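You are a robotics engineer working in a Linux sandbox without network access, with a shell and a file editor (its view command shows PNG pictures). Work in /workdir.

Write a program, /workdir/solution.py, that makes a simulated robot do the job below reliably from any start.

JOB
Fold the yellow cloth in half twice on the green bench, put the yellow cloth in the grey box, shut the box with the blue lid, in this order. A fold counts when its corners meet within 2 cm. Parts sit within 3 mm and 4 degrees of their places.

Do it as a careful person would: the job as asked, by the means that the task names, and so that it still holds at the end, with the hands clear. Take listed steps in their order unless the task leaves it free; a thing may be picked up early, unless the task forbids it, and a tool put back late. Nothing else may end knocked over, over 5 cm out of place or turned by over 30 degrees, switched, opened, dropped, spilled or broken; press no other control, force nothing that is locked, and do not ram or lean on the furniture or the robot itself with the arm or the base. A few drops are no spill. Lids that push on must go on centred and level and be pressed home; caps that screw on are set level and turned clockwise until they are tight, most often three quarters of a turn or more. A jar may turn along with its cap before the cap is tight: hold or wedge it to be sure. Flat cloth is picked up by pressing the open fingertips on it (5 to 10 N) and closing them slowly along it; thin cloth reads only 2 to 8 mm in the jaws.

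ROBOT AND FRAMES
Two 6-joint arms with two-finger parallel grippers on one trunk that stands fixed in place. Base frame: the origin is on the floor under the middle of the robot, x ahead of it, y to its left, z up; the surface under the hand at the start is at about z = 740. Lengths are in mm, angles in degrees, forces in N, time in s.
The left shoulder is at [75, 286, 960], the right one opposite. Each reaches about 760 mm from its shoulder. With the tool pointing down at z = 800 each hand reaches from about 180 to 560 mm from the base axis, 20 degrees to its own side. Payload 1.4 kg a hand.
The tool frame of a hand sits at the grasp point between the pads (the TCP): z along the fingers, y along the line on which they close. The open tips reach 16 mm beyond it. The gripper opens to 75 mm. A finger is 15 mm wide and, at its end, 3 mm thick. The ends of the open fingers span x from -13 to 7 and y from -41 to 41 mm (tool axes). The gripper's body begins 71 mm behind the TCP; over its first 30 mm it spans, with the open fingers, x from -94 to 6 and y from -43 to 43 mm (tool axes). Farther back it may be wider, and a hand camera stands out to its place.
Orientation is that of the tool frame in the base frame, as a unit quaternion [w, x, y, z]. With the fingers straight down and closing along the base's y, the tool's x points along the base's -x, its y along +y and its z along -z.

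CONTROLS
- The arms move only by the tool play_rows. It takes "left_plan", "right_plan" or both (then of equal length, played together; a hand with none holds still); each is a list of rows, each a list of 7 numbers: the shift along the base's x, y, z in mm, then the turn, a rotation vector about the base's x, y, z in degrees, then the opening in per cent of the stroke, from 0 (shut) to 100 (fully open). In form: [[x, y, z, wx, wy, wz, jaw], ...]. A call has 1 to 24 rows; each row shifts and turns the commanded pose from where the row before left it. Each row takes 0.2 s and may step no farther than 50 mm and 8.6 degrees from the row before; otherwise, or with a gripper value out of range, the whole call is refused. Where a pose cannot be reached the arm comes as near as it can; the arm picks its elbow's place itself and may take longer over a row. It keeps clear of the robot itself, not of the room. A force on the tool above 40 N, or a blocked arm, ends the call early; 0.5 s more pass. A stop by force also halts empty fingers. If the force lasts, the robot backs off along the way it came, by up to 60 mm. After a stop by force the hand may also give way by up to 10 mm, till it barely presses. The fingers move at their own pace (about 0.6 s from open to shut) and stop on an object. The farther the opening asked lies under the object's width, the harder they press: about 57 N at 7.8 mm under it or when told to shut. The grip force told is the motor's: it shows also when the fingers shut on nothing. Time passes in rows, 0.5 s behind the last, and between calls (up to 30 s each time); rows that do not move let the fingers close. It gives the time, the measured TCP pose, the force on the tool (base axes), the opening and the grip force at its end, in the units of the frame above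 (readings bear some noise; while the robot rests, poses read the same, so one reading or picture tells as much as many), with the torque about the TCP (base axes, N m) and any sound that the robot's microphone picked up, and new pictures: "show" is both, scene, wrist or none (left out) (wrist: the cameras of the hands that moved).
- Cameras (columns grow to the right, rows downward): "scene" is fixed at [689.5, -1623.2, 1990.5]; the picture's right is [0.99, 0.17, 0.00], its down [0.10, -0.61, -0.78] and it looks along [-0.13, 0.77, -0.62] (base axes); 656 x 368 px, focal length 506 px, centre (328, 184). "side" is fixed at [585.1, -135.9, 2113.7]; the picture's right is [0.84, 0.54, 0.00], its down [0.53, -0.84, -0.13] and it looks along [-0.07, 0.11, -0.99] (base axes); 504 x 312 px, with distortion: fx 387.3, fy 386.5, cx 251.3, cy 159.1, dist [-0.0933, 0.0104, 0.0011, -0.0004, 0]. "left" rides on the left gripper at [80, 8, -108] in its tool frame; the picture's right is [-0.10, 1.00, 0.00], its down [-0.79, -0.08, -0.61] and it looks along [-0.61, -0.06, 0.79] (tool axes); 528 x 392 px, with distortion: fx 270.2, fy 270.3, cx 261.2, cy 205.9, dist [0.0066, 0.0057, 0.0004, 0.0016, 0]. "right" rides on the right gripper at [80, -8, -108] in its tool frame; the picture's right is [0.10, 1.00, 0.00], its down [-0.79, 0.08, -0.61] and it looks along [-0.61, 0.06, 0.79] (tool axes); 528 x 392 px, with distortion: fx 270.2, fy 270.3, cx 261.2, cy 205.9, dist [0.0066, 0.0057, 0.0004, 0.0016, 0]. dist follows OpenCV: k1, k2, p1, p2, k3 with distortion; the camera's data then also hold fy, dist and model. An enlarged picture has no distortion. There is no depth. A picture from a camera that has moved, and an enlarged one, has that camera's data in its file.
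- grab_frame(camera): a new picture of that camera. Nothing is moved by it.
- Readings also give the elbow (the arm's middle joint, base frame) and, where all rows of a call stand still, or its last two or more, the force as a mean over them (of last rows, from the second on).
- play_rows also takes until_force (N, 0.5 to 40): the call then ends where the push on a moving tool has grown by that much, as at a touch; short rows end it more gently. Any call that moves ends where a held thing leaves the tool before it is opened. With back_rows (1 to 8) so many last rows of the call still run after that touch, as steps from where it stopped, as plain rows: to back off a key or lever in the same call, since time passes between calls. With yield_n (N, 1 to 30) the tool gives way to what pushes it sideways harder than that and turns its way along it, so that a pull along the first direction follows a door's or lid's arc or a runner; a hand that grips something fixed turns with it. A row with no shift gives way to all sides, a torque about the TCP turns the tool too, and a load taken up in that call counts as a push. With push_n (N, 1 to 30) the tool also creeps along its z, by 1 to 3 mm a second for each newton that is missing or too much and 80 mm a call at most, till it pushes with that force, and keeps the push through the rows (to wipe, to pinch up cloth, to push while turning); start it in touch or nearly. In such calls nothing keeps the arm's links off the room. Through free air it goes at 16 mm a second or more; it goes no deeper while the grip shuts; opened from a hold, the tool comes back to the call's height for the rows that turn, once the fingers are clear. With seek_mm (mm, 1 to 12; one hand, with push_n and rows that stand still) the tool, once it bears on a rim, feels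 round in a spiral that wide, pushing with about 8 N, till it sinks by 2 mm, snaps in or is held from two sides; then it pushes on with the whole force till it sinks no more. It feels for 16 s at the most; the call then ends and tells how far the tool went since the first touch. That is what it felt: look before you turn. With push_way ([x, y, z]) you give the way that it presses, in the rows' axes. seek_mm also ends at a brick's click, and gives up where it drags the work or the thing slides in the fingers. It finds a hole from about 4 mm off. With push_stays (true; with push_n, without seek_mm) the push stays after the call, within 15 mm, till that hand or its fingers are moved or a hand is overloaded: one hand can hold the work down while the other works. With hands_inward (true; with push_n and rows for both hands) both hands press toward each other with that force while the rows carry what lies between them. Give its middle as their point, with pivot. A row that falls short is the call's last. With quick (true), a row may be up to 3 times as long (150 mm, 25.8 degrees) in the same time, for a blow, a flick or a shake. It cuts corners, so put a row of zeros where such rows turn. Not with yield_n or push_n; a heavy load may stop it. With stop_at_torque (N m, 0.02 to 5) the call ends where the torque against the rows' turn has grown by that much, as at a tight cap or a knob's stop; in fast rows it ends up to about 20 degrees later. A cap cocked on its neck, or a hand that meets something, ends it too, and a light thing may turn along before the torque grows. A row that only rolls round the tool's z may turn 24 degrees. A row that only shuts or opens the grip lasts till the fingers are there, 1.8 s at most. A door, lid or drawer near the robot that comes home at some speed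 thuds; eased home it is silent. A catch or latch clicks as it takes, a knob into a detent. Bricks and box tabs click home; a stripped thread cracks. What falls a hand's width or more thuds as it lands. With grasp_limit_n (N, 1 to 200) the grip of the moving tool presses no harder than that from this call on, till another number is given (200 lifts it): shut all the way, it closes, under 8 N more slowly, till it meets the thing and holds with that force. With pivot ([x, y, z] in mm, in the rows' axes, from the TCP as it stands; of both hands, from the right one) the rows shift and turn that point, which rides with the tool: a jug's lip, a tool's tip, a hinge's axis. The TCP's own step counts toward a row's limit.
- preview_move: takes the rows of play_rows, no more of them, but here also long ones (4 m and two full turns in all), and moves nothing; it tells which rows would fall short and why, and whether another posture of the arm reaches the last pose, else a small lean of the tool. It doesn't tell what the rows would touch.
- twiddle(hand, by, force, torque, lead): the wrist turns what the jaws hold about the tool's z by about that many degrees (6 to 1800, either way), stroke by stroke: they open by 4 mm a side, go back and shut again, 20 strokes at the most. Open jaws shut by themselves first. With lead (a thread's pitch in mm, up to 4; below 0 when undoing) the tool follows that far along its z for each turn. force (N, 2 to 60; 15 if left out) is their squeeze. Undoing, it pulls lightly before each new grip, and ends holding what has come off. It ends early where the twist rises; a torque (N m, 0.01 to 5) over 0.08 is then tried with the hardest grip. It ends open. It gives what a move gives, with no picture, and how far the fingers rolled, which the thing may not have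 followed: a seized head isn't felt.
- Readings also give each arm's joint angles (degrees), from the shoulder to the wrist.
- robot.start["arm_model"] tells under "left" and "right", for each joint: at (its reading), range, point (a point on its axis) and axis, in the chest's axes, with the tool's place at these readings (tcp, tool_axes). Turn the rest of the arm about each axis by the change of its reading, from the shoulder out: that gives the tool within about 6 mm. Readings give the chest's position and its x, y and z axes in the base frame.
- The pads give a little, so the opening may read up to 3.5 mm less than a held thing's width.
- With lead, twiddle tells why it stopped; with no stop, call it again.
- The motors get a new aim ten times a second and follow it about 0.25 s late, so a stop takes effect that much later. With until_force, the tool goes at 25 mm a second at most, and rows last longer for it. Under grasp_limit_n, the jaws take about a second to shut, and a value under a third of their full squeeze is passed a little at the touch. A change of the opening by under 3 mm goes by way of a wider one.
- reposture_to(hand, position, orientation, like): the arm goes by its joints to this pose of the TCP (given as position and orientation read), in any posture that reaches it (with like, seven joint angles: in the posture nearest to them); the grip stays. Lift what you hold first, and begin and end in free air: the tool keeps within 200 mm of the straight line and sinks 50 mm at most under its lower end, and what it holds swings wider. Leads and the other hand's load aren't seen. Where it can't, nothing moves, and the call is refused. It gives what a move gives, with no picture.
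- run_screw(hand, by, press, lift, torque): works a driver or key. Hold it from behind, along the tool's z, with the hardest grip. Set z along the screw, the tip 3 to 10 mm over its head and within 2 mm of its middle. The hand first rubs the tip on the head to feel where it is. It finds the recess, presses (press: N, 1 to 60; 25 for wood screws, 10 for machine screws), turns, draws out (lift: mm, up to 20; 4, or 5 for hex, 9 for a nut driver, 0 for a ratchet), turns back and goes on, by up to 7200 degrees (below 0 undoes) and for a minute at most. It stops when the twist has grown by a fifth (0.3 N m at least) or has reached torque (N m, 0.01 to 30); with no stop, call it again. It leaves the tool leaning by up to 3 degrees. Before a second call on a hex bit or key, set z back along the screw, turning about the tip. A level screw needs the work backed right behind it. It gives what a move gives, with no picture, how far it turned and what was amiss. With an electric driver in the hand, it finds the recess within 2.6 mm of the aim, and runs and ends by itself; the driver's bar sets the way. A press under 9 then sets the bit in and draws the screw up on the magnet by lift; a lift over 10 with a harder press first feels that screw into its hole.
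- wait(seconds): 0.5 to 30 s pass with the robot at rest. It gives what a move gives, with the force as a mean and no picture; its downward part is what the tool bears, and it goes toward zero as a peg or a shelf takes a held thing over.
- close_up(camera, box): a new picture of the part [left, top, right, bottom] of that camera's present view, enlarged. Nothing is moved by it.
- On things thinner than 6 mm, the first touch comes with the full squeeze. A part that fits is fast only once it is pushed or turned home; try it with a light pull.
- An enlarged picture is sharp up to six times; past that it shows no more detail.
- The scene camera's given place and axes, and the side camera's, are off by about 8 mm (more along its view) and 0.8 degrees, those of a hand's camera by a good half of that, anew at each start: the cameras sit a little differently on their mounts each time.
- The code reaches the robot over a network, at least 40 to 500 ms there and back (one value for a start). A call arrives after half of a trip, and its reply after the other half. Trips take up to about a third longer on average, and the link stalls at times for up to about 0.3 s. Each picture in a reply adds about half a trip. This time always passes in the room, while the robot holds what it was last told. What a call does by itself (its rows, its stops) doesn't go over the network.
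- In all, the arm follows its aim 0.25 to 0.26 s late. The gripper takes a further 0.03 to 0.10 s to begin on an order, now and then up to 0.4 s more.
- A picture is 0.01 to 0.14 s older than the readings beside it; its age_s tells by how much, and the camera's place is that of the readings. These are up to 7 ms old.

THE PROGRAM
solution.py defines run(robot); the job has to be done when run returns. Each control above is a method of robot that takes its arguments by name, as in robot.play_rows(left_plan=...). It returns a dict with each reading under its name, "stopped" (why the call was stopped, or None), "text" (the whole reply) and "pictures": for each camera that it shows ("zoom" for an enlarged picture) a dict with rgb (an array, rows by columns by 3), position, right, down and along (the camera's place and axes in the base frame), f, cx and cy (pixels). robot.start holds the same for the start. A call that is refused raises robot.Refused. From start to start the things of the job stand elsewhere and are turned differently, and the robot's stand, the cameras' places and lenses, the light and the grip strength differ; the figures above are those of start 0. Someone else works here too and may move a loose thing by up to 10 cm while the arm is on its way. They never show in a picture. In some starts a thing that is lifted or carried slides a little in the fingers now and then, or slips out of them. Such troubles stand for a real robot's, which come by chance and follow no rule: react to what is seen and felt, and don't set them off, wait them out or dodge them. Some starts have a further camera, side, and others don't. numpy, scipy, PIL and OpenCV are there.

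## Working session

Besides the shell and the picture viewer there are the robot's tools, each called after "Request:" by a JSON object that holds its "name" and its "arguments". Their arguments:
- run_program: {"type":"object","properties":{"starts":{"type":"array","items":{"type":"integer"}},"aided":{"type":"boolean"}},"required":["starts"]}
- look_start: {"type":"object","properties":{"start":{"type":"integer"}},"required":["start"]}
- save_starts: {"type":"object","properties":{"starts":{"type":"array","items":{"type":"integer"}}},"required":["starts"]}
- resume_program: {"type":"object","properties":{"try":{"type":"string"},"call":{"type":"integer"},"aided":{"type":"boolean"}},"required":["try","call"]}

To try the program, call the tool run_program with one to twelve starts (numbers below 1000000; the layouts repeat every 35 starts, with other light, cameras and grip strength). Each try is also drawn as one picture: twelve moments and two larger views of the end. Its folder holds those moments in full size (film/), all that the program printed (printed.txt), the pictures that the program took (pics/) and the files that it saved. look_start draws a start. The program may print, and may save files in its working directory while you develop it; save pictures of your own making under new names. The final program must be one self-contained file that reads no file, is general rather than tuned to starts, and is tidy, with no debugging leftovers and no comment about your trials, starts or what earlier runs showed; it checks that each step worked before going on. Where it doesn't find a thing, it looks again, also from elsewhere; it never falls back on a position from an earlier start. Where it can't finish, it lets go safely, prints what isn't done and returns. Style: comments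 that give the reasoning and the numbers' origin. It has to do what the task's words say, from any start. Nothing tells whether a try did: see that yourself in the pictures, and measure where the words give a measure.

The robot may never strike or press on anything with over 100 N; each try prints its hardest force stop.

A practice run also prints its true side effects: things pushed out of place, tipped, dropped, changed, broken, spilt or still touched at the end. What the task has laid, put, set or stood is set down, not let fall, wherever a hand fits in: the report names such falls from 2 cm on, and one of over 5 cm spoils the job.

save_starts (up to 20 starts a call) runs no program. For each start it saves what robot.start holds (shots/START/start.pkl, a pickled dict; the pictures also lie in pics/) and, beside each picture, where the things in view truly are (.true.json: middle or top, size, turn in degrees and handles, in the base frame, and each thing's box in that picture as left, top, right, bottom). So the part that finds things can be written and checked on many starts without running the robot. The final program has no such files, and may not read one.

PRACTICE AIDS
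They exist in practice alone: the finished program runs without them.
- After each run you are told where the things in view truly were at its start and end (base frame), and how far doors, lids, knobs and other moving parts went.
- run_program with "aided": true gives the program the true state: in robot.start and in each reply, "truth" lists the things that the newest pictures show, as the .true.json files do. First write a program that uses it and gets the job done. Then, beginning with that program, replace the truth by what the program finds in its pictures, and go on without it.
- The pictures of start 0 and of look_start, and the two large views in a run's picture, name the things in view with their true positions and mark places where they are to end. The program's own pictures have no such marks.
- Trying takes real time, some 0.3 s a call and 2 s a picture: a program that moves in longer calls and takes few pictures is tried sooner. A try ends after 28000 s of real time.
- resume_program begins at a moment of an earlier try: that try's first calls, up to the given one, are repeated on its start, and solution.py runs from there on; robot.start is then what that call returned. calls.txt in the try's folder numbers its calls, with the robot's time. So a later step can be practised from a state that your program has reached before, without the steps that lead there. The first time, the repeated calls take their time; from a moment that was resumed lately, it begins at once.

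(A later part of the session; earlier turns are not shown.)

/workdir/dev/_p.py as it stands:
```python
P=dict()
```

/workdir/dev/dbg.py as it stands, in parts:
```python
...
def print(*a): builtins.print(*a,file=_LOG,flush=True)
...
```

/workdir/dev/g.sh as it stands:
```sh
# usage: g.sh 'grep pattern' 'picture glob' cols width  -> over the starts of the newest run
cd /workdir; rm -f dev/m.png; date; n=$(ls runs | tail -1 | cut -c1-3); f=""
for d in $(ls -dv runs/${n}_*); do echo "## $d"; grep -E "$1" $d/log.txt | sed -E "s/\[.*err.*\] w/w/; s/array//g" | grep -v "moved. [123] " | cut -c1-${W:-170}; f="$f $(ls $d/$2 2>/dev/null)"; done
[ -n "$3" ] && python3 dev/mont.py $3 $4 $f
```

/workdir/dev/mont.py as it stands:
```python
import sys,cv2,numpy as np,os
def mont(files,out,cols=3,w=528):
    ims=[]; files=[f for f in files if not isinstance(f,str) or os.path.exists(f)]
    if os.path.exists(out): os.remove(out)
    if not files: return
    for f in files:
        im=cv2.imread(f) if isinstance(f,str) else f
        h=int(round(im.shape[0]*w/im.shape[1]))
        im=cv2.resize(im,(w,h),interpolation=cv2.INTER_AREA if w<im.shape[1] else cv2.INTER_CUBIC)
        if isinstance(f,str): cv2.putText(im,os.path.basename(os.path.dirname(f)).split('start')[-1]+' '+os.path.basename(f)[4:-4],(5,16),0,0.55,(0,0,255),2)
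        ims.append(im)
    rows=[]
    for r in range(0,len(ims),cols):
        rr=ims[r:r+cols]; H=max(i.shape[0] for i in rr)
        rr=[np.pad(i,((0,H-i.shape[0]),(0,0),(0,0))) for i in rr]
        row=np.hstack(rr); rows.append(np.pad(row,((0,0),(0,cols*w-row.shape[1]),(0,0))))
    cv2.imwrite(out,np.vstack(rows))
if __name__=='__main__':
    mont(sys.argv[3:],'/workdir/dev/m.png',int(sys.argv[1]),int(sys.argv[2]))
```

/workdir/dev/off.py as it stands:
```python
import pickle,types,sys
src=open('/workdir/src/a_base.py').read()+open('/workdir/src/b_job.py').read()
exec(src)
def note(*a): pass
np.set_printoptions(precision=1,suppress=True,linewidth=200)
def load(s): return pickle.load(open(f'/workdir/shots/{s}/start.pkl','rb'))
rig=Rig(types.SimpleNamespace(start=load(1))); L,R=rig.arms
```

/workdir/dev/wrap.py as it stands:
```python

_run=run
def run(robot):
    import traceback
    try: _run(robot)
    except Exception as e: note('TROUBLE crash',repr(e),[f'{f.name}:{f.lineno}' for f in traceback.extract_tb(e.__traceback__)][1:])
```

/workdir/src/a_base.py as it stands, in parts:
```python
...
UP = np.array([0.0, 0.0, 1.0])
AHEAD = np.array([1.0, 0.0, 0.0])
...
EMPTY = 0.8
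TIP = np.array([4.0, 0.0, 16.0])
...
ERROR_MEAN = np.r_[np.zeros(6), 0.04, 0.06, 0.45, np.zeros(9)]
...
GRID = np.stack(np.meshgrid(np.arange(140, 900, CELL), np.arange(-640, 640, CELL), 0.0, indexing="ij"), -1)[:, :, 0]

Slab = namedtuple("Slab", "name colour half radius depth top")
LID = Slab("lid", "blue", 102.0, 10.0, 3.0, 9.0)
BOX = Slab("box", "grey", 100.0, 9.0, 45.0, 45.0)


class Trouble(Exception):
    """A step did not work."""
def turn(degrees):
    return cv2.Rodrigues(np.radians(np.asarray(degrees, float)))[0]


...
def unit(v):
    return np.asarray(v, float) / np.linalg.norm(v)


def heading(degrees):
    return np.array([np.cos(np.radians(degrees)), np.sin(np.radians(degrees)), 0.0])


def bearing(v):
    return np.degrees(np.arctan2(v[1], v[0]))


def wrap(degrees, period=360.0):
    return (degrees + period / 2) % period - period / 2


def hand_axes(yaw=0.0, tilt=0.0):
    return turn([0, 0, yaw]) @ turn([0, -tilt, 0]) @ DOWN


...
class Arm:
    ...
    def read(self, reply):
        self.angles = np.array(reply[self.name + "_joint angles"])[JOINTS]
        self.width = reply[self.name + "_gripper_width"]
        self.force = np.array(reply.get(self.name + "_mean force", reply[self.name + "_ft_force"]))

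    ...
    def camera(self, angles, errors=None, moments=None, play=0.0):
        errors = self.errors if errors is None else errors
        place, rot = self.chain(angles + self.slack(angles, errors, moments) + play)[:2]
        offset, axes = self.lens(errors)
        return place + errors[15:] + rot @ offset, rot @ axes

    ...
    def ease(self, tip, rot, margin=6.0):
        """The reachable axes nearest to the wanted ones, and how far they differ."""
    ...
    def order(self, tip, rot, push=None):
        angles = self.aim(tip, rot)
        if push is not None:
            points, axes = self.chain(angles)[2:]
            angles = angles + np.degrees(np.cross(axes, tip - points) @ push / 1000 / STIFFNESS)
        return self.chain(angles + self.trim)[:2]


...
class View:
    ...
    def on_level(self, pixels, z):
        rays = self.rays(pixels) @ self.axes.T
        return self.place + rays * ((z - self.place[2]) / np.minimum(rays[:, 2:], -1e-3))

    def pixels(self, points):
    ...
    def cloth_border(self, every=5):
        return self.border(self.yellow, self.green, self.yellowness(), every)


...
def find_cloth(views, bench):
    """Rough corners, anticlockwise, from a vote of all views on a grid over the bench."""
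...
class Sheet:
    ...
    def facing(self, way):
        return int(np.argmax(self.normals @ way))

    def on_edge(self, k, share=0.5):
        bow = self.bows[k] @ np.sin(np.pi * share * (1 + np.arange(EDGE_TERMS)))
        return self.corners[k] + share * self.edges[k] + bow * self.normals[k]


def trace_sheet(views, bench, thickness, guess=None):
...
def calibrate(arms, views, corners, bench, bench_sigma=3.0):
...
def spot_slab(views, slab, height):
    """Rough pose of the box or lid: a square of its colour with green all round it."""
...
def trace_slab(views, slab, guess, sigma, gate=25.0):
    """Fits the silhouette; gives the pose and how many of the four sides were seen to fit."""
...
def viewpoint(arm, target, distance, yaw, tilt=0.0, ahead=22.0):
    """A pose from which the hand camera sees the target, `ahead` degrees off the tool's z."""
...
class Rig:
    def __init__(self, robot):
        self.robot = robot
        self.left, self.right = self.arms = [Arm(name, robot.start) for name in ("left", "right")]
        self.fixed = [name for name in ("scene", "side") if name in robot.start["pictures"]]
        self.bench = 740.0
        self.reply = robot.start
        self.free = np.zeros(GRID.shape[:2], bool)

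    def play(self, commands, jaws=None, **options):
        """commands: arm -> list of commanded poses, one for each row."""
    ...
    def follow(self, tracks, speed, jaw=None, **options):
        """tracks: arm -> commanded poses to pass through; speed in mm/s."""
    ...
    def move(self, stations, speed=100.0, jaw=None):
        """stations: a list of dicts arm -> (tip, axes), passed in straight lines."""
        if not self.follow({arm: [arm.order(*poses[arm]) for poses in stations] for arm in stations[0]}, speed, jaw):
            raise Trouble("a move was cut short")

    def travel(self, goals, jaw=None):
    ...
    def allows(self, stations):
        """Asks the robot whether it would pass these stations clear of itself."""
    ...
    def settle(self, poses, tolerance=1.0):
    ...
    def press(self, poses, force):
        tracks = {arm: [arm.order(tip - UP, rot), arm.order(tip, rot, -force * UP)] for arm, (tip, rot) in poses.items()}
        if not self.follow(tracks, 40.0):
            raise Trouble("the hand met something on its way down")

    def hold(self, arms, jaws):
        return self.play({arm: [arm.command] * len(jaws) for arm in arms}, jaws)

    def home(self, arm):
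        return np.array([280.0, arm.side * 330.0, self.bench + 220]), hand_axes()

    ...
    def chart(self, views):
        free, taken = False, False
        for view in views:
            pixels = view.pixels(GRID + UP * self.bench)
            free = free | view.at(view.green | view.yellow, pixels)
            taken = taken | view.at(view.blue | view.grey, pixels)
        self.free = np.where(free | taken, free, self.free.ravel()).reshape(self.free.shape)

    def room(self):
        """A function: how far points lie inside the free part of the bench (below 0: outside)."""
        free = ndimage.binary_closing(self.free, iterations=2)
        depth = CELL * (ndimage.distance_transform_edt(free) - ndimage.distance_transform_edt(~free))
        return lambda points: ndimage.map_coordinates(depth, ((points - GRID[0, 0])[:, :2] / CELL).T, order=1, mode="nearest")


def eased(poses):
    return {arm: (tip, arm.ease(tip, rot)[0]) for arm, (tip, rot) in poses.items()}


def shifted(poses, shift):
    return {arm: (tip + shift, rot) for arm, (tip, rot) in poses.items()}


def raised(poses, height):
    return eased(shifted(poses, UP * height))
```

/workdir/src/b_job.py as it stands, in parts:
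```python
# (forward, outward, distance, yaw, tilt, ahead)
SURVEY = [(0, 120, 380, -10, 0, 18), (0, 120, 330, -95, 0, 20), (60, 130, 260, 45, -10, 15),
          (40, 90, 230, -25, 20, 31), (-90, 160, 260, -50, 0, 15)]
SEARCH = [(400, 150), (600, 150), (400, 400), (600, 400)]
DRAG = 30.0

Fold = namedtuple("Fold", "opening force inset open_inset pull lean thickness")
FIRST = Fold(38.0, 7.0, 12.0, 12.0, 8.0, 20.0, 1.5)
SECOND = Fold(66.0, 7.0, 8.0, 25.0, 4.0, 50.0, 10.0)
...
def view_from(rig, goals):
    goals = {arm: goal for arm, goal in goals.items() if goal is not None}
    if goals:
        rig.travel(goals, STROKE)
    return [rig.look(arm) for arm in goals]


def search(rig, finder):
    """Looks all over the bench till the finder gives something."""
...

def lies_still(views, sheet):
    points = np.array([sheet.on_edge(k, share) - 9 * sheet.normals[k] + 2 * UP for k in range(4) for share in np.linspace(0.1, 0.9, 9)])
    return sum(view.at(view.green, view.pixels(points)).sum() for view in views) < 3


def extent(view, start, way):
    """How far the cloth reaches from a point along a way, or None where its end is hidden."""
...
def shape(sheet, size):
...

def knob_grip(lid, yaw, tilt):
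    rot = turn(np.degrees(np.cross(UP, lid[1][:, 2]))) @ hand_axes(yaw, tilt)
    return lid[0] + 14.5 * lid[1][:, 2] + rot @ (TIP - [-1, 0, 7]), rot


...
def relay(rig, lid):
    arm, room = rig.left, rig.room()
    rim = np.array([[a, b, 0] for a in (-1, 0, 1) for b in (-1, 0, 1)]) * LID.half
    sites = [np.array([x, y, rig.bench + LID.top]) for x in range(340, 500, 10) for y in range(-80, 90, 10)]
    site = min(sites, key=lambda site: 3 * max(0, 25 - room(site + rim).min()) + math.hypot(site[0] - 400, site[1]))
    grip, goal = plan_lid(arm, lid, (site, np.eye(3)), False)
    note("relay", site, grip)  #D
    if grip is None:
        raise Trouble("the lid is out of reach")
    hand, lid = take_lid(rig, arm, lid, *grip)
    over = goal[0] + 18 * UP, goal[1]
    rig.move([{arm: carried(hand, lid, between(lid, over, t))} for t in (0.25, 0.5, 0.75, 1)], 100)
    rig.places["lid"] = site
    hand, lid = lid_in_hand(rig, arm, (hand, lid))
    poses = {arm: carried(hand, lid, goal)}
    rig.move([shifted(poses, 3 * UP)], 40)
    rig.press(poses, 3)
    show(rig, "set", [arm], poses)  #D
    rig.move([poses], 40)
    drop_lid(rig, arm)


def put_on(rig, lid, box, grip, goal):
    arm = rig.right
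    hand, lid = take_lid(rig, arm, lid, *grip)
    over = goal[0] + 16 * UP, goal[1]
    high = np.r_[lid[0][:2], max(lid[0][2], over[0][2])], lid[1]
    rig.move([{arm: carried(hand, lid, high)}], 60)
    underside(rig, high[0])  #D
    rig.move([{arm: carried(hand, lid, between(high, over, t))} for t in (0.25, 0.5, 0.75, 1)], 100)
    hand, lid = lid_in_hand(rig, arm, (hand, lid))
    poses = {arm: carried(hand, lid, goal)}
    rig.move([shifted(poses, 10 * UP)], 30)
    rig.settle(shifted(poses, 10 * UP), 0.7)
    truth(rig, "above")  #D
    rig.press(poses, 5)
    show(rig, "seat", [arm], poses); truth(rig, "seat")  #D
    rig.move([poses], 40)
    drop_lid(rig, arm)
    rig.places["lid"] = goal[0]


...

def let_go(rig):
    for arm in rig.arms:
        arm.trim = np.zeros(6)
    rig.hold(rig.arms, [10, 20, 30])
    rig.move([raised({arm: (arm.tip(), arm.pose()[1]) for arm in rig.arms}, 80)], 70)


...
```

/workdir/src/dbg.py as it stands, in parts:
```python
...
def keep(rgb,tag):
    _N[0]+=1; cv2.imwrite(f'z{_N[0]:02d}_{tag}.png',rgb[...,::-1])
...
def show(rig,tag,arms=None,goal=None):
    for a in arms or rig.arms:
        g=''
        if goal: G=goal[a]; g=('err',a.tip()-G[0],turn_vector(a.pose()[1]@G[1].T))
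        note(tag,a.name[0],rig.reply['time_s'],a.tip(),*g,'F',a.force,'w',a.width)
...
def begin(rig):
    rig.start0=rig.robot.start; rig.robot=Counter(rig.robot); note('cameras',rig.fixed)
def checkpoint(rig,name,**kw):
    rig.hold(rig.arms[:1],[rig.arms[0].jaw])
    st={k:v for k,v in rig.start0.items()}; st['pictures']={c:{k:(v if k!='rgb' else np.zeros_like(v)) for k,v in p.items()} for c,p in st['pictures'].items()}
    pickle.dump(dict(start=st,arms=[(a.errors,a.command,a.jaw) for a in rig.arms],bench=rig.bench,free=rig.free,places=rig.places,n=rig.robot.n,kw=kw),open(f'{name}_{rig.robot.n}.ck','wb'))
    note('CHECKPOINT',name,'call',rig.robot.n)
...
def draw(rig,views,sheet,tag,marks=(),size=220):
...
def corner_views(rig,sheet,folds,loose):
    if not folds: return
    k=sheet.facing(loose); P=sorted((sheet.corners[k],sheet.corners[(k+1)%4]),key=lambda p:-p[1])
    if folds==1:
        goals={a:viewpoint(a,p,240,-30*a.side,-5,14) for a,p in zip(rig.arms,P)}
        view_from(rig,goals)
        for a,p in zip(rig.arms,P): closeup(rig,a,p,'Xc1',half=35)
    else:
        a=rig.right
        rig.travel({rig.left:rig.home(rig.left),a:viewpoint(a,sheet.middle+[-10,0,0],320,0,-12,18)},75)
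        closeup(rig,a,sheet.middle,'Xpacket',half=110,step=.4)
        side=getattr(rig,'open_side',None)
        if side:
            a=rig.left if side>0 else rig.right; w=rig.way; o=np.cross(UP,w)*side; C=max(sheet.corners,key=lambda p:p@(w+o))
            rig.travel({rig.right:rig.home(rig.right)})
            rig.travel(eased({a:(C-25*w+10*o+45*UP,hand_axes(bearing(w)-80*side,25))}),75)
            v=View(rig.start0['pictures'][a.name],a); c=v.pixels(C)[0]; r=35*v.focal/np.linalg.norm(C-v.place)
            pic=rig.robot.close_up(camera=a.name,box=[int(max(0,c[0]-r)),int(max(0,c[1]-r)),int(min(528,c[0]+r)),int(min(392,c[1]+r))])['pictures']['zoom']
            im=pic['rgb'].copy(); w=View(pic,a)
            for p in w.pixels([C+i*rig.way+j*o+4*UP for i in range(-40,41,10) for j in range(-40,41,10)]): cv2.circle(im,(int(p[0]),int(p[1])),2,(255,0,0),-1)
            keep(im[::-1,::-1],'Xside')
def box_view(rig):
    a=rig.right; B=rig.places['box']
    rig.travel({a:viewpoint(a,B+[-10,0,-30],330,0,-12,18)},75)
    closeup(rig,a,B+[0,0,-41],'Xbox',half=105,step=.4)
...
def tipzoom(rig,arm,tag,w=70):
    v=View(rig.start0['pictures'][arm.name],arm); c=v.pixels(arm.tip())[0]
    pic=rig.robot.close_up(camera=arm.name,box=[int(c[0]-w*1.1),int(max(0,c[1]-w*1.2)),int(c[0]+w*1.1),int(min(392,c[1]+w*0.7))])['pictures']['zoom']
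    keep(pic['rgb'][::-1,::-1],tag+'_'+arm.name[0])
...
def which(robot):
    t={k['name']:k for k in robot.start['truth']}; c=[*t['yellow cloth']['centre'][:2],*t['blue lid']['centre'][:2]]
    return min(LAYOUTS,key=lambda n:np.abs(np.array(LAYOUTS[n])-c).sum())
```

```bash
cd /workdir; cp src/b_job.py dev/b_job_old.py; cp src/a_base.py dev/a_base_old.py
python3 - <<'E'
s=open('src/a_base.py').read()
s=s.replace('''Slab = namedtuple("Slab", "name colour half radius depth top")
LID = Slab("lid", "blue", 102.0, 10.0, 3.0, 9.0)
BOX = Slab("box", "grey", 100.0, 9.0, 45.0, 45.0)
''','''Slab = namedtuple("Slab", "name colour half radius depth top knob")
LID = Slab("lid", "blue", 102.0, 10.0, 3.0, 9.0, 26.0)
BOX = Slab("box", "grey", 100.0, 9.0, 45.0, 45.0, 0.0)
KNOB = 13.0
# (z, least x, greatest x, half width at the least)
HULL = [(16, -13, 7, 0), (-12, -35, 15, 10), (-40, -60, 22, 20), (-71, -94, 30, 43), (-101, -94, 105, 43)]
''')
s=s.replace('''        self.free = np.zeros(GRID.shape[:2], bool)
''','''        self.free = np.zeros(GRID.shape[:2], bool)
        self.places = {"cloth": None, "box": None, "lid": None}
''')
s=s.replace('''def eased(poses):''','''    def gap(self, points):
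        """How near the points come to the box, the lid or its knob."""
        least = np.inf
        for slab in (BOX, LID):
            pose = self.places[slab.name]
            if pose is not None:
                local = (points - pose[0]) @ pose[1]
                for half, top in ((slab.half, 0.0), (KNOB, slab.knob)):
                    out = np.c_[np.abs(local[:, :2]) - half, local[:, 2] - top]
                    least = min(least, (np.linalg.norm(np.maximum(out, 0), axis=1) + np.minimum(out.max(axis=1), 0)).min())
        return least


def hull(stations, jaw):
    """Points on the outside of the hands at these stations."""
    local = np.array([(x, sign * max(half, jaw / 2 + 4), z) for z, low, high, half in HULL
                      for x in np.linspace(low, high, 5) for sign in (-1, 0, 1)]) - TIP
    return np.vstack([tip + local @ rot.T for poses in stations for tip, rot in poses.values()])


def eased(poses):''').replace('''mode="nearest")


    def gap''','''mode="nearest")

    def gap''')
open('src/a_base.py','w').write(s)

old=open('dev/b_job_old.py').read()
def part(a,b): return old[old.index('def '+a+'('):old.index('def '+b+'(')]
look=part('view_from','survey')
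lid=old[old.index('def knob_grip('):old.index('def let_go(')]
open('src/d_lid.py','w').write(lid.replace('rig.places["lid"] = site','rig.places["lid"] = goal').replace('rig.places["lid"] = goal[0]','rig.places["lid"] = goal'))
open('src/b_job.py','w').write('''
# (forward, outward, distance, yaw, tilt, ahead)
SURVEY = [(0, 120, 380, -10, 0, 18), (0, 120, 330, -95, 0, 20), (60, 130, 260, 45, -10, 15),
          (40, 90, 230, -25, 20, 31), (-90, 160, 260, -50, 0, 15)]
SEARCH = [(400, 150), (600, 150), (400, 400), (600, 400)]


'''+look+'''def note_slabs(rig, views):
    rig.chart(views)
    for slab in (BOX, LID):
        rig.places[slab.name] = spot_slab(views, slab, rig.bench + slab.top) or rig.places[slab.name]


def survey(rig):
    for _ in range(3):
        corners = search(rig, lambda views: find_cloth(views, rig.bench))
        if corners is None:
            raise Trouble("the cloth is not to be seen")
        views = []
        for forward, outward, distance, yaw, tilt, ahead in SURVEY:
            views += view_from(rig, {arm: viewpoint(arm, corners.mean(axis=0) + [forward, arm.side * outward, 0],
                                                    distance, arm.side * yaw, tilt, ahead) for arm in rig.arms})
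        corners = find_cloth(views, rig.bench)
        if corners is None:
            continue
        sheet, agreed = calibrate(rig.arms, views, corners, rig.bench)
        if agreed:
            rig.bench = sheet.middle[2]
            for view in views:
                view.place, view.axes = view.arm.camera(view.angles)
            note_slabs(rig, views)
            rig.places["cloth"] = sheet.middle
            return sheet
        for arm in rig.arms:
            arm.errors = ERROR_MEAN.copy()
    raise Trouble("the pictures of the cloth do not agree")


def inspect(rig, thickness):
    for _ in range(3):
        middle = rig.places["cloth"]
        views = view_from(rig, {arm: viewpoint(arm, middle + [0, arm.side * 120, 0], 350, -65 * arm.side, ahead=19) for arm in rig.arms})
        note_slabs(rig, views)
        sheet = trace_sheet(views, rig.bench, thickness)
        if sheet is None:
            corners = search(rig, lambda views: find_cloth(views, rig.bench))
            if corners is None:
                break
            rig.places["cloth"] = corners.mean(axis=0)
            continue
        rig.places["cloth"] = sheet.middle
        note("inspect", np.round(sheet.corners[:, :2]).tolist(), sheet.lengths); draw(rig, views, sheet, "inspect")  #D
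        if np.linalg.norm(sheet.middle - middle) < 50:
            return sheet
    raise Trouble("the cloth is not to be seen")


def locate(rig, slab, arm, height=None):
    """The box or lid as one hand's camera sees it from above."""
    height = rig.bench + slab.top if height is None else height
    for _ in range(4):
        guess = rig.places[slab.name] or search(rig, lambda views: spot_slab(views, slab, height))
        if guess is None:
            break
        views = view_from(rig, {arm: viewpoint(arm, guess[0], 310, 0, -10, 21)})
        for view in views: keep(view.rgb, "locate")  #D
        pose = rig.places[slab.name] = spot_slab(views, slab, height) if views else None
        if pose is not None and np.linalg.norm(pose[0] - guess[0]) < 40:
            pose, sides = trace_slab(views, slab, pose, [10, 10, 1.5, 0.2, 0.2, 5])
            if sides >= 3:
                rig.chart(views)
                rig.places[slab.name] = pose
                return pose
    raise Trouble(f"the {slab.name} is not to be seen")


'''+part('lies_still','pinch')+'''def edge_shift(view, point, inward, half, height):
    """How far inward of a point the cloth's outline passes, or None where it is not seen there."""
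    seen = view.on_level(view.cloth_border(1), point[2] + height) - point
    seen = seen[(np.abs(seen @ np.cross(UP, inward)) < half) & (np.abs(seen @ inward) < 16)]
    return np.median(seen @ inward) if len(seen) >= 8 else None


''')
E
cat > src/c_cloth.py <<'E'
def pair(rig, middle, angle, span, tilts, lean=0.0):
    across = heading(angle + 90)
    return {arm: (middle + arm.side * span / 2 * across, turn(-lean * across) @ hand_axes(angle - 90 * arm.side, tilt))
            for arm, tilt in zip(rig.arms, tilts)}


def in_reach(poses, spare):
    return all(arm.reaches(tip + 8 * UP + spare * way, rot, 4.0)
               for arm, (tip, rot) in poses.items() for way in (unit((tip - arm.base) * [1, 1, 0]), -AHEAD))


def jaw_steps(opening):
    return list(np.linspace(opening, 0, 2 + int(opening / 6))[1:]) + [0, 0]


def unpinch(rig, grips, opening, force):
    rig.press(grips, force)
    rig.hold(list(grips), list(np.linspace(0, opening + 8, 8)[1:]) + [opening + 8])
    rig.move([grips, raised(grips, 60)], 70)


def carry(rig, stations, speed):
    rig.move([eased(poses) for poses in stations], speed)
    show(rig, "carry", list(stations[0]), stations[-1])  #D
    if min(arm.width for arm in stations[0]) < EMPTY:
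        raise Trouble("the cloth slipped out of the fingers")


def sheet_line(sheet):
    left = sheet.facing(heading(90))
    ends = [sheet.on_edge(k) - 12 * sheet.normals[k] for k in (left, (left + 2) % 4)]
    line = ends[0] - ends[1]
    return (ends[0] + ends[1]) / 2 + UP, bearing(line) - 90, np.linalg.norm(line)


def sheet_tilts(rig, middle, angle, span, spare):
    return next((np.array(tilts, float) for tilts in ((15, 15), (24, 15), (15, 24), (24, 24))
                 if in_reach(pair(rig, middle, angle, span, tilts), spare)), None)


def draw_near(rig, sheet):
    """Pulls the cloth by its near edge to where both hands reach the fold line."""
    room, (middle, angle, span) = rig.room(), sheet_line(sheet)
    rim = np.array([sheet.on_edge(k, share) for k in range(4) for share in np.linspace(0, 1, 7)])
    shifts = [np.array([x, y, 0.0]) for x in range(-250, 10, 10) for y in range(-150, 160, 10)]
    shifts.sort(key=lambda shift: math.hypot(shift[0], 2 * shift[1]) + 5 * max(0, 15 - room(rim + shift).min()))
    shift = next((shift for shift in shifts if sheet_tilts(rig, middle + shift, angle, span, 20) is not None), None)
    if shift is None:
        raise Trouble("the cloth cannot be brought within reach")
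    note("draw near", shift)  #D
    near = sheet.facing(-AHEAD)
    poses = {arm: (sheet.on_edge(near, 0.5 - 0.37 * arm.side) - 15 * sheet.normals[near] + UP, hand_axes(0, 25)) for arm in rig.arms}
    rig.travel(raised(poses, 80), 25)
    rig.move([raised(poses, 7)], 70)
    rig.press(poses, 5)
    rig.follow({arm: [arm.order(tip + t * shift, rot, -5 * UP) for t in np.linspace(0.2, 1, 5)] for arm, (tip, rot) in poses.items()}, 50)
    poses = shifted(poses, shift)
    rig.move([poses, raised(poses, 80)], 70)
    rig.places["cloth"] = sheet.middle + shift


def strip_laying(rig, site, angle, size, span):
    way, drop, drag = heading(angle), (size - 38) / 2, P["drag1"]
    end = site + way * (drop - size / 4)
    return [pair(rig, end - back * way + high * UP, angle, span, (10, 10), -share * P["lean1"]) for back, high, share in (
        (drop + drag + 10, drop + 15, 0), (drop + drag - 5, drop - 8, 0.6), (drag + 20, 30, 1), (drag, 20, 1), (0, 16, 1))]


def strip_site(rig, size):
    room, sites = rig.room(), []
    for angle in (-40, -45, -50):
        way, across = heading(angle), heading(angle + 90)
        rim = np.array([a * way + b * across for a in (-size / 4 - P["drag1"], -size / 4, 0, size / 4)
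                        for b in np.linspace(-size / 2, size / 2, 9)])
        for x in range(380, 510, 10):
            for y in range(-100, 60, 10):
                site = np.array([x, y, rig.bench])
                grips = pair(rig, site + UP, angle + 90, size / 2 - 15, (P["near"], P["far"]))
                if rig.gap(hull([grips], P["opening"])) > 15 and in_reach(grips, 12):
                    cost = (1.5 * max(0, 12 - room(site + rim[9:]).min()) + 2 * max(0, 12 - rig.gap(site + rim))
                            + 0.5 * abs(angle + 45) + 0.1 * math.hypot(x - 410, y - 10))
                    sites.append((cost, site, angle))
    plans = []
    for cost, site, angle in sorted(sites, key=lambda choice: choice[0])[:60]:
        path = strip_laying(rig, site, angle, size, size - 16)
        cost += 0.5 * max(arm.ease(*pose)[1] for poses in path[::4] for arm, pose in poses.items())
        plans.append((cost, site, angle, path))
    for cost, site, angle, path in sorted(plans, key=lambda plan: plan[0])[:30]:
        path = [eased(poses) for poses in path]
        if cost < np.inf and rig.gap(hull(path, 30)) > 12 and rig.allows(path):
            note("strip site", cost, site, angle)  #D
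            return site, angle
    raise Trouble("there is no room to lay the cloth")


def reaches_from(rig, arm, inward, way):
    start = arm.tip() * [1, 1, 0] + UP * (rig.bench + 2) + inward
    view = rig.look(arm)
    return [extent(view, start, sign * way) for sign in (-1, 1)]


def fold_sheet(rig, sheet, size):
    middle, angle, span = sheet_line(sheet)
    tilts = sheet_tilts(rig, middle, angle, span, 4)
    if tilts is None:
        draw_near(rig, sheet)
        return
    rig.travel(raised(pair(rig, middle, angle, span + 40, tilts), 100), 38)
    site, final = strip_site(rig, size)
    views = [rig.look(arm) for arm in rig.arms]
    if not lies_still(views, sheet):
        raise Trouble("the cloth has been moved")
    sheet = trace_sheet(views, rig.bench, 1.5, sheet.corners)
    middle, angle, span = sheet_line(sheet)
    middle = middle - P["off"] * heading(angle)
    grips = pair(rig, middle, angle, span, tilts)
    rig.move([raised(grips, 60), shifted(grips, 7 * UP)], 80)
    rig.settle(shifted(grips, 7 * UP))
    if not lies_still([rig.look(arm) for arm in rig.arms], sheet):
        raise Trouble("the cloth has been moved")
    rig.press(grips, 7)
    rig.hold(rig.arms, jaw_steps(38))
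    reaches = [reaches_from(rig, arm, -14 * arm.side * heading(angle + 90), heading(angle)) for arm in rig.arms]
    note("extent", reaches, [arm.width for arm in rig.arms])  #D
    if min(arm.width for arm in rig.arms) < EMPTY:
        unpinch(rig, grips, 38, 7)
        raise Trouble("the fingers shut on nothing")
    for arm in rig.arms:
        arm.trim = np.zeros(6)
    rig.move([grips], 80)
    span += 8
    path = strip_laying(rig, site, final, size, span)
    over = np.mean([tip for tip, _ in path[0].values()], axis=0)
    top = over[2] - middle[2]
    carry(rig, [pair(rig, middle + high * UP, angle, span, tilts) for high in (15, 60, 100, top)], 70)
    start = middle + top * UP
    carry(rig, [pair(rig, start + t * (over - start) + 35 * math.sin(math.pi * t) ** 0.5 * UP, angle + t * (final - angle),
                     span, tilts + t * (10 - tilts)) for t in (0.15, 0.5, 0.85, 1.0)], 90)
    rig.places["cloth"] = site
    carry(rig, path[1:], 50)
    way, jaws = heading(final), [5, 10, 16, 24, 30]
    track = [eased(shifted(path[-1], way * jaw / 2)) for jaw in jaws]
    rig.play({arm: [arm.order(*poses[arm]) for poses in track] for arm in rig.arms}, jaws)
    end = shifted(path[-1], way * (15 + P["push"]) - P["down"] * UP)
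    rig.move([eased(end), raised(end, 70)], 50)


def packet_site(rig, size):
    room, box = rig.room(), rig.places["box"]
    if box is None:
        raise Trouble("the box is not to be seen")
    rim = np.array([[a, b, 0] for a in (-size / 4, 0, size / 4, size / 4 + P["drag"]) for b in (-size / 4, 0, size / 4 + 10)])
    wanted = np.array([np.clip(box[0][0], 440, 460), max(-30, box[0][1] + BOX.half + size / 4 + 160), rig.bench])
    sites = [wanted + [x, y, 0] for x in range(-30, 40, 10) for y in range(-40, 70, 10)]
    return min(sites, key=lambda site: 3 * max(0, 20 - room(site + rim).min()) + np.linalg.norm(site - wanted))


def fold_strip(rig, strip, size):
    left, right = rig.arms
    near = strip.facing(heading(135))
    out = unit(strip.normals[near] - strip.normals[near - 2])
    along, opening = np.cross(out, UP), P["opening"]
    centre = (strip.on_edge((near + 1) % 4) + strip.on_edge((near + 3) % 4)) / 2 + P["off2"] * along
    ends = {arm: centre + out * ((strip.on_edge(k % 4) - centre) @ out) for arm, k in ((left, near), (right, near + 2))}
    angle, tilts = bearing(along), np.array([P["near"], P["far"]], float)

    def at(open_inset, spine_inset, high=1.0):
        a, b = ends[left] - open_inset * out, ends[right] + spine_inset * out
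        return pair(rig, (a + b) / 2 + high * UP, angle, (a - b) @ out, tilts)

    site = packet_site(rig, size)
    rig.travel(raised(at(-10, -10), 70), opening)
    rig.move([eased(at(-6, -4, 26))], 80)
    rig.settle(eased(at(-6, -4, 26)), 2)
    for arm in rig.arms:
        shift = edge_shift(rig.look(arm), ends[arm], -arm.side * out, opening / 2 + 8, 1)
        note("edge again", arm.name, shift)  #D
        if shift is None:
            raise Trouble("the cloth has been moved")
        ends[arm] = ends[arm] - arm.side * shift * out
    grips = at(P["oi"], P["si"])
    rig.move([shifted(grips, 9 * UP)], 80)
    rig.settle({left: shifted(grips, 9 * UP)[left]}, 0.7)
    rig.press(grips, P["force"])
    rig.hold(rig.arms, jaw_steps(opening))
    note("extents", [reaches_from(rig, arm, -arm.side * 30 * out, along) for arm in rig.arms], left.width, right.width)  #D
    for arm in rig.arms:
        arm.trim = np.zeros(6)
    high = P["rehigh"]
    rig.move([grips, at(P["oi"], P["si"], high + P["extra"]), at(P["oi"], P["si"], high)], 60)
    rig.hold([left], [10, 25, P["reopen"], P["reopen"]])
    again = at(P["deep"], P["si"], high)
    rig.move([{left: poses[left]} for poses in (at(P["oi"], P["si"], high + 4), shifted(again, 4 * UP), again)], 50)
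    rig.settle({left: again[left]}, 1.5)
    rig.hold([left], jaw_steps(P["reopen"]))
    note("regrip", [reaches_from(rig, arm, -arm.side * 30 * out, along) for arm in rig.arms], left.width, right.width)  #D
    left.trim = np.zeros(6)
    middle = (again[left][0] + again[right][0]) / 2
    span = np.linalg.norm(again[left][0] - again[right][0]) + P["pull"]
    drop, drag, lean, last = (size - opening) / 2, P["drag"], P["lean2"], np.full(2, 24.0)
    end = site - AHEAD * (drop - size / 4)
    stations = [(end + [back, aside * P["diag"], high], share) for back, high, aside, share in (
        (drop + drag + 10, drop + 12, 1, 0.5), (drop + drag - P["skim"], drop - 14, 1, 0.6), (drag - 5, 34, 0, 1), (drag - 30, 22, 0, 1), (0, P["low"], 0, 1))]
    over = stations[0][0]
    top = over[2] - middle[2]
    carry(rig, [pair(rig, middle + high * UP, angle, span, tilts + min(1, high / 60) * (last - tilts)) for high in (15, 60, 100, top)], 70)
    start = middle + top * UP
    carry(rig, [pair(rig, start + t * (over - start) + 25 * math.sin(math.pi * t) ** 0.5 * UP, (1 - t) * angle, span, last, t * lean / 2)
                for t in (0.15, 0.5, 0.85, 1.0)], 90)
    rig.places["cloth"] = site
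    path = [pair(rig, place, 0, span, last, share * lean) for place, share in stations[1:]]
    carry(rig, path, 50)
    rig.hold(rig.arms, [5, 10, 16, 16])
    back = {arm: (tip - 35 * rot[:, 2], rot) for arm, (tip, rot) in eased(path[-1]).items()}
    apart = {arm: (tip + 40 * rot[:, 0] * [1, 1, 0], rot) for arm, (tip, rot) in back.items()}
    rig.move([eased(back), raised(apart, 80)], 70)


def blade(edge, yaw, lean, opening):
    """The pose that has the lower finger's end at `edge`, the fingers pointing along yaw."""
    across = np.cos(np.radians(lean)) * heading(yaw) + np.sin(np.radians(lean)) * UP
    return edge + across * opening / 2, turn(-lean * heading(yaw + 90)) @ hand_axes(yaw - 90, 10)


def pack(rig, packet, size):
    arm, opening, bite, lean = rig.right, P["wide"], P["bite"], P["lean"]
    rig.travel({rig.left: rig.home(rig.left)})
    box = locate(rig, BOX, arm)
    spine = packet.facing(heading(-90))
    inward = unit(packet.normals[spine - 2] - packet.normals[spine])
    along, angle = np.cross(inward, UP), bearing(inward)
    nose = packet.on_edge(spine)
    nose = nose + along * ((packet.middle - nose) @ along + P["side"])

    def at(depth, high, lean=lean, opening=opening):
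        return {arm: blade(nose + depth * inward + (high + 2.5) * UP, angle, lean, opening)}

    note("gap", rig.gap(hull([at(-20, 8), at(-6, 0)], opening)))  #D
    rig.travel(raised(at(-20, 0), 70), opening)
    rig.move([at(-20, 10)], 70)
    rig.settle(at(-20, 10), 1.5)
    shift = edge_shift(rig.look(arm), nose, inward, 20, 2)
    note("nose again", shift)  #D
    if shift is None:
        raise Trouble("the cloth has been moved")
    nose = nose + shift * inward
    rig.move([at(-P["run"], 6)], 50)
    rig.settle(at(-P["run"], 6))
    rig.press(at(-P["run"], -1), 2)
    touch = arm.tip()[2] - at(0, 0)[arm][0][2]
    note("touch", touch); tipzoom(rig, arm, "Ypress", 120)  #D
    nose = nose + touch * UP
    rig.move([at(-P["run"], P["hover"] + 1)], 40)
    show(rig, "hover", [arm], at(-P["run"], 0))  #D
    rig.move([at(6, P["hover"] + 2), at(bite, P["hover"] + 5)], 40)
    show(rig, "in", [arm], at(bite, 0)); tipzoom(rig, arm, "Yin", 120)  #D
    jaws = jaw_steps(opening)
    rig.play({arm: [arm.order(*at(bite, P["hover"] + 5, opening=jaw)[arm]) for jaw in jaws]}, jaws)
    note("clamp", arm.width); tipzoom(rig, arm, "Yshut", 120)  #D
    arm.trim = np.zeros(6)
    yaw = 90 + wrap(bearing(box[1][:, 0]), 90)
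    floor, way, high = box[0] - UP * (BOX.depth - 4), heading(yaw), P["high"]
    end, aside = bite - size / 4, np.cross(heading(yaw), UP) * P["side"]
    carry(rig, [at(bite, 22, lean, 0), at(bite - 10, high, 65, 0)], 50)
    path = [{arm: blade(floor + aside + forward * way + up * UP, yaw, slant, 0)} for forward, up, slant in (
        (190, high, 65), (100, high, 65), (40, high, 65), (0, high - 10, 55), (end + 12, 35, 45), (end, 12, 35))]
    carry(rig, path[:2], 70)
    carry(rig, path[2:], 50)
    jaws = [6, 12, 18, 24, 24]
    track = [eased({arm: blade(floor + aside + end * way + 12 * UP, yaw, 35, jaw)})[arm] for jaw in jaws]
    rig.play({arm: [arm.order(*pose) for pose in track]}, jaws)
    back = {arm: (track[-1][0] - 50 * track[-1][1][:, 2], track[-1][1])}
    rig.move([eased(back), raised(back, 70)], 50)
    rig.places["cloth"] = floor
    return box


E
cat >> src/dbg.py <<'E'

def rect(rig,arm,C,u,w,half,step,z=3,sharp=True):
    """rectified close-up round C; picture up = u, picture left = w"""
    v=View(rig.start0['pictures'][arm.name],arm); px=v.pixels([C+a*half*u+b*half*w for a in(-1,1) for b in(-1,1)])
    box=np.r_[np.maximum(px.min(0)-2,0),np.minimum(px.max(0)+2,[528,392])].astype(int).tolist(); n=int(2*half/step)
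    if box[2]-box[0]<12 or box[3]-box[1]<12: return np.zeros((n,n,3),np.uint8)
    z_=View(rig.robot.close_up(camera=arm.name,box=box)['pictures']['zoom'],arm)
    ax=half-step*np.arange(n); g=C+ax[:,None,None]*u+ax[None,:,None]*w+z*UP
    px=z_.pixels(g).reshape(n,n,2).astype(np.float32); im=cv2.remap(z_.rgb,px[...,0],px[...,1],cv2.INTER_CUBIC)
    im=np.clip(im.astype(np.float32)*2.4-1.4*cv2.GaussianBlur(im,(0,0),5),0,255).astype(np.uint8)
    for a in np.arange(5,2*half,10):
        for b in np.arange(5,2*half,10): i,j=int(a/step),int(b/step); im[i:i+2,j:j+2]=(255,0,0)
    return im
_E=[]
def ev_add(im):
    _E.append(cv2.resize(im,(int(300*im.shape[1]/im.shape[0]),300),interpolation=cv2.INTER_AREA)); cv2.imwrite('ev.png',np.hstack(_E)[...,::-1])
def ev_strip(rig,s):
    a=rig.left; k=s.facing(heading(135)); n=s.normals[k]; al=np.cross(n,UP); ims=[]
    rig.travel({rig.right:rig.home(rig.right),a:viewpoint(a,s.on_edge(k)+10*n,250,bearing(-n),0,14)},75)
    for C in (s.corners[k]-8*al,s.on_edge(k),s.corners[(k+1)%4]+8*al): ims.append(rect(rig,a,C-5*n,al,n,25,.25,2))
    ev_add(np.vstack(ims))
def ev_packet(rig,s):
    a=rig.right; Y=heading(90)
    rig.travel({rig.left:rig.home(rig.left),a:viewpoint(a,s.middle+[20,-30,0],330,20,-12,12)},75)
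    ev_add(rect(rig,a,s.middle,AHEAD,Y,105,.5))
    a=rig.left; C=max(s.corners,key=lambda p:p[0]+p[1]); rig.travel({rig.right:rig.home(rig.right)})
    rig.travel(eased({a:(C+[-25,10,45],hand_axes(-100,22))}),75)
    ev_add(rect(rig,a,C-[15,15,0],AHEAD,Y,35,.2))
def ev_box(rig):
    a=rig.right; B=rig.places['box'][0]-41*UP; Y=heading(90)
    rig.travel({a:viewpoint(a,B+[-10,0,10],330,0,-12,18)},75)
    ev_add(rect(rig,a,B,AHEAD,Y,105,.5))
    rig.travel({a:viewpoint(a,B+[65,65,0],200,0,-22,14)},75)
    ev_add(rect(rig,a,B+[62,62,0],AHEAD,Y,35,.2))
D=dict(off=2.5,lean1=10,drag1=30,push=15,down=6,oi=4,si=7,far=12,near=28,opening=50,force=6,pull=3,lean2=45,rehigh=10,extra=4,reopen=44,deep=22,drag=90,skim=30,low=16,diag=0,off2=0,
       wide=45,bite=42,lean=58,side=0,run=6,hover=2,high=60)
E
sed -i 's/^        rig.travel({a:viewpoint(a,B+\[-10,0,-30\]/&/' src/dbg.py
cat > dev/f1.py <<'E'
def run(robot):
    global P
    rig=Rig(robot); begin(rig); V=VAR.get(which(robot),{}); P={**D,**V}; note('VAR',V)
    sheet=survey(rig); size=sheet.lengths.mean()
    fold_sheet(rig,sheet,size); sheet=inspect(rig,10.0)
    if sheet.lengths.min()>250: fold_sheet(rig,sheet,size); sheet=inspect(rig,10.0)
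    ev_strip(rig,sheet)
    checkpoint(rig,'s1',sheet=(sheet.corners,sheet.bows),size=size)
    fold_strip(rig,sheet,size); sheet=inspect(rig,10.0); ev_packet(rig,sheet)
    checkpoint(rig,'s2',sheet=(sheet.corners,sheet.bows),size=size)
    pack(rig,sheet,size); ev_box(rig)
    checkpoint(rig,'s3',size=size)
E
cat > dev/x.sh <<'E'
# usage: x.sh exp.py 'VAR dict'
cd /workdir; echo "VAR=$2" > dev/_p.py; cat src/a_base.py src/b_job.py src/c_cloth.py src/d_lid.py src/dbg.py dev/_p.py $1 dev/wrap.py > solution.py; python3 -m py_compile solution.py; python3 -m pyflakes solution.py 2>/dev/null | grep -v "multiple\|unused\|redefinition"; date
E
cat > dev/v.sh <<'E'
# usage: v.sh ck exp.py 'dict(...)'
cd /workdir; python3 -c "
import base64,zlib,sys
print('CK=',base64.b64encode(zlib.compress(open('$1','rb').read())))" > dev/_ck.py; bash dev/x.sh "dev/_ck.py $2" "$3"
E
cat > dev/ev.py <<'E'
import sys,glob,cv2,numpy as np,os
runs=sorted(os.listdir('/workdir/runs')); n=sys.argv[1] if len(sys.argv)>1 and sys.argv[1]!='-' else runs[-1][:3]
ds=sorted(glob.glob(f'/workdir/runs/{n}_*'),key=lambda d:int(d.split('start')[-1]))
if len(sys.argv)>2: ds=ds[int(sys.argv[2]):int(sys.argv[3])]
ims=[]
for d in ds:
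    if os.path.exists(d+'/ev.png'):
        im=cv2.imread(d+'/ev.png'); cv2.putText(im,d.split('start')[-1],(105,22),0,0.8,(255,255,255),2); ims.append(im)
W=max(i.shape[1] for i in ims)
cv2.imwrite('/workdir/dev/m.png',np.vstack([np.pad(i,((0,2),(0,W-i.shape[1]),(0,0))) for i in ims]))
E
sed -i "s#src=open.*#src=''.join(open('/workdir/src/'+f).read() for f in ('a_base.py','b_job.py','c_cloth.py','d_lid.py'))#" dev/off.py
bash dev/x.sh dev/f1.py '{2:dict(off=6,drag1=15,deep=24),12:dict(off=6,drag1=15,deep=24,diag=25),15:dict(off=6,drag1=15,deep=24,diag=25),7:dict(off=6,drag1=30,deep=26),28:dict(off=6,drag1=30,deep=26,diag=25),16:dict(off=4,drag1=15)}'
```

```text
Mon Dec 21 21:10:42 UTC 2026
```

Request:
{"name": "run_program", "arguments": {"starts": [2,7,12,15,16,28], "aided": true}}

```text
start 2: the program ran to its end; ended at 67 s after 52 calls; force stops 0; side effects: none; picture: runs/049_start2/film.png
truly, at the start (base frame, mm): yellow cloth middle [447.0, -26.0, 741.0]; green bench top [549.0, -50.0, 740.0], turned -90.0 degrees; box top [400.0, -370.0, 744.0], turned -90.0 degrees; blue lid middle [412.0, 326.0, 758.0], turned -103.0 degrees; grey box middle [400.0, -370.0, 762.0], turned -90.0 degrees
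truly, at the end (base frame, mm): yellow cloth middle [411.0, 13.0, 743.0]; green bench top [549.0, -50.0, 740.0], turned -90.0 degrees; box top [400.0, -370.0, 744.0], turned -90.0 degrees; blue lid middle [412.0, 326.0, 758.0], turned -103.0 degrees; grey box middle [400.0, -370.0, 762.0], turned -90.0 degrees

start 7: the program ran to its end; ended at 127 s after 68 calls; force stops 0; side effects: gc cloth is still touched; picture: runs/049_start7/film.png
truly, at the start (base frame, mm): yellow cloth middle [515.0, -38.0, 741.0]; green bench top [649.0, -50.0, 740.0], turned -90.0 degrees; box top [500.0, -370.0, 744.0], turned -90.0 degrees; blue lid middle [479.0, 251.0, 758.0], turned -159.0 degrees; grey box middle [500.0, -370.0, 762.0], turned -90.0 degrees
truly, at the end (base frame, mm): yellow cloth middle [471.0, -38.0, 814.0]; green bench top [649.0, -50.0, 740.0], turned -90.0 degrees; box top [500.0, -370.0, 744.0], turned -90.0 degrees; blue lid middle [479.0, 251.0, 758.0], turned -159.0 degrees; grey box middle [500.0, -370.0, 762.0], turned -90.0 degrees

start 12: the program ran to its end; ended at 71 s after 53 calls; force stops 0; side effects: none; picture: runs/049_start12/film.png
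truly, at the start (base frame, mm): yellow cloth middle [458.0, -19.0, 741.0]; green bench top [599.0, 0.0, 740.0], turned -90.0 degrees; box top [450.0, -320.0, 744.0], turned -90.0 degrees; blue lid middle [472.0, 371.0, 758.0], turned 111.0 degrees; grey box middle [450.0, -320.0, 762.0], turned -90.0 degrees
truly, at the end (base frame, mm): yellow cloth middle [416.0, 18.0, 743.0]; green bench top [599.0, 0.0, 740.0], turned -90.0 degrees; box top [450.0, -320.0, 744.0], turned -90.0 degrees; blue lid middle [472.0, 371.0, 758.0], turned 111.0 degrees; grey box middle [450.0, -320.0, 762.0], turned -90.0 degrees

start 15: the program ran to its end; ended at 109 s after 64 calls; force stops 0; side effects: gc cloth is still touched; picture: runs/049_start15/film.png
truly, at the start (base frame, mm): yellow cloth middle [434.0, -15.0, 741.0]; green bench top [599.0, 0.0, 740.0], turned -90.0 degrees; box top [450.0, -320.0, 744.0], turned -90.0 degrees; blue lid middle [448.0, 346.0, 758.0], turned -45.0 degrees; grey box middle [450.0, -320.0, 762.0], turned -90.0 degrees
truly, at the end (base frame, mm): yellow cloth middle [416.0, 10.0, 745.0]; green bench top [599.0, 0.0, 740.0], turned -90.0 degrees; box top [450.0, -320.0, 744.0], turned -90.0 degrees; blue lid middle [448.0, 346.0, 758.0], turned -45.0 degrees; grey box middle [450.0, -320.0, 762.0], turned -90.0 degrees

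start 16: the program ran to its end; ended at 99 s after 67 calls; force stops 0; side effects: gc cloth is still touched; picture: runs/049_start16/film.png
truly, at the start (base frame, mm): yellow cloth middle [424.0, -136.0, 741.0]; green bench top [549.0, -100.0, 740.0], turned -90.0 degrees; box top [400.0, -420.0, 744.0], turned -90.0 degrees; blue lid middle [404.0, 256.0, 758.0], turned 85.0 degrees; grey box middle [400.0, -420.0, 762.0], turned -90.0 degrees
truly, at the end (base frame, mm): yellow cloth middle [407.0, -39.0, 817.0]; green bench top [549.0, -100.0, 740.0], turned -90.0 degrees; box top [400.0, -420.0, 744.0], turned -90.0 degrees; blue lid middle [404.0, 256.0, 758.0], turned 85.0 degrees; grey box middle [400.0, -420.0, 762.0], turned -90.0 degrees

start 28: the program ran to its end; ended at 146 s after 94 calls; force stops 0; side effects: none; picture: runs/049_start28/film.png
truly, at the start (base frame, mm): yellow cloth middle [524.0, 39.0, 741.0]; green bench top [699.0, 50.0, 740.0], turned -90.0 degrees; box top [550.0, -270.0, 744.0], turned -90.0 degrees; blue lid middle [567.0, 370.0, 758.0], turned -86.0 degrees; grey box middle [550.0, -270.0, 762.0], turned -90.0 degrees
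truly, at the end (base frame, mm): yellow cloth middle [466.0, 70.0, 746.0]; green bench top [699.0, 50.0, 740.0], turned -90.0 degrees; box top [552.0, -273.0, 744.0], turned -90.0 degrees; blue lid middle [567.0, 370.0, 758.0], turned -86.0 degrees; grey box middle [552.0, -273.0, 762.0], turned -90.0 degrees
```

```bash
cd /workdir; W=200 bash dev/g.sh 'TROUBLE|STOPPED|site|extent|regrip|gap|touch|hover|^in |clamp|again|inspect|sound'; python3 dev/ev.py
```

```text
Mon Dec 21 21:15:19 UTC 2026
## runs/049_start2
strip site 5.0 [410.   10.  740.6] -45
extent [[104.0, 126.0], [127.0, 125.0]] [1.9, 1.9]
inspect [[257.0, -64.0], [364.0, -145.0], [571.0, 75.0], [459.0, 170.0]] [134.4 301.6 146.7 309.5]
edge again left 0.97
edge again right None
TROUBLE crash Trouble('the cloth has been moved') ['run:1357', 'fold_strip:985']
## runs/049_start7
strip site 27.33 [460.  -40.  739.2] -50
extent [[106.0, 127.0], [128.0, 127.0]] [1.7, 4.7]
inspect [[307.0, -75.0], [399.0, -185.0], [632.0, 17.0], [551.0, 112.0]] [143.  308.6 124.4 307.5]
edge again left 1.41
edge again right 7.94
extents [[137.0, 141.0], [132.0, 144.0]] 2.2 2.0
regrip [[144.0, 137.0], [134.0, 142.0]] 1.4 2.0
TROUBLE crash Trouble('the right hand cannot reach [626. 242. 878.]') ['run:1357', 'fold_strip:1014', 'carry:829', 'move:574', 'order:200', 'aim:196']
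## runs/049_start12
strip site 7.5 [410.   10.  740.7] -45
extent [[106.0, 128.0], [128.0, 129.0]] [2.2, 1.7]
inspect [[256.0, -37.0], [355.0, -138.0], [576.0, 78.0], [470.0, 166.0]] [141.3 309.3 137.6 294.2]
edge again left 1.84
edge again right None
TROUBLE crash Trouble('the cloth has been moved') ['run:1357', 'fold_strip:985']
## runs/049_start15
strip site 7.5 [410.   10.  740.1] -45
extent [[106.0, None], [127.0, 119.0]] [1.6, 1.8]
inspect [[251.0, -48.0], [363.0, -151.0], [572.0, 72.0], [481.0, 161.0]] [152.2 305.8 127.9 311.6]
edge again left 3.34
edge again right 4.36
extents [[131.0, 150.0], [134.0, None]] 1.9 0.0
STOPPED 109.3 ['left hand short: row 3 (row 3: the arm would meet the other arm; short by 8.0 mm and 0.0 degrees)'] [44.1]
TROUBLE crash Trouble('a move was cut short') ['run:1357', 'fold_strip:999', 'move:575']
## runs/049_start16
strip site 15.28 [400.  -40.  740.1] -45
extent [[126.0, 129.0], [129.0, None]] [2.0, 2.5]
inspect [[247.0, -85.0], [344.0, -195.0], [562.0, 11.0], [466.0, 123.0]] [146.6 300.3 148.4 301.8]
edge again left -0.03
edge again right 0.99
extents [[128.0, 132.0], [129.0, 134.0]] 3.1 1.7
STOPPED 94.2 ['stopped in row 6 (left hand): the held thing left the tool; the commanded pose is now the measured one'] [11.4]
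regrip [[122.0, 120.0], [135.0, 145.0]] 3.4 1.7
TROUBLE crash Trouble('the right hand cannot reach [636. 223. 879.]') ['run:1357', 'fold_strip:1014', 'carry:829', 'move:574', 'order:200', 'aim:196']
## runs/049_start28
strip site 67.6 [480.  -10.  741.3] -50
extent [[103.0, 137.0], [127.0, 128.0]] [1.9, 2.3]
inspect [[323.0, -47.0], [416.0, -158.0], [656.0, 32.0], [564.0, 143.0]] [144.7 306.4 144.2 307.7]
edge again left 0.39
edge again right 1.06
extents [[142.0, 130.0], [129.0, 140.0]] 1.5 3.0
regrip [[129.0, 128.0], [132.0, None]] 11.1 3.0
inspect [[398.0, -2.0], [546.0, -0.0], [538.0, 143.0], [395.0, 136.0]] [147.4 143.4 142.9 138.1]
TROUBLE crash Trouble('the box is not to be seen') ['run:1359', 'pack:1034', 'locate:781']
```

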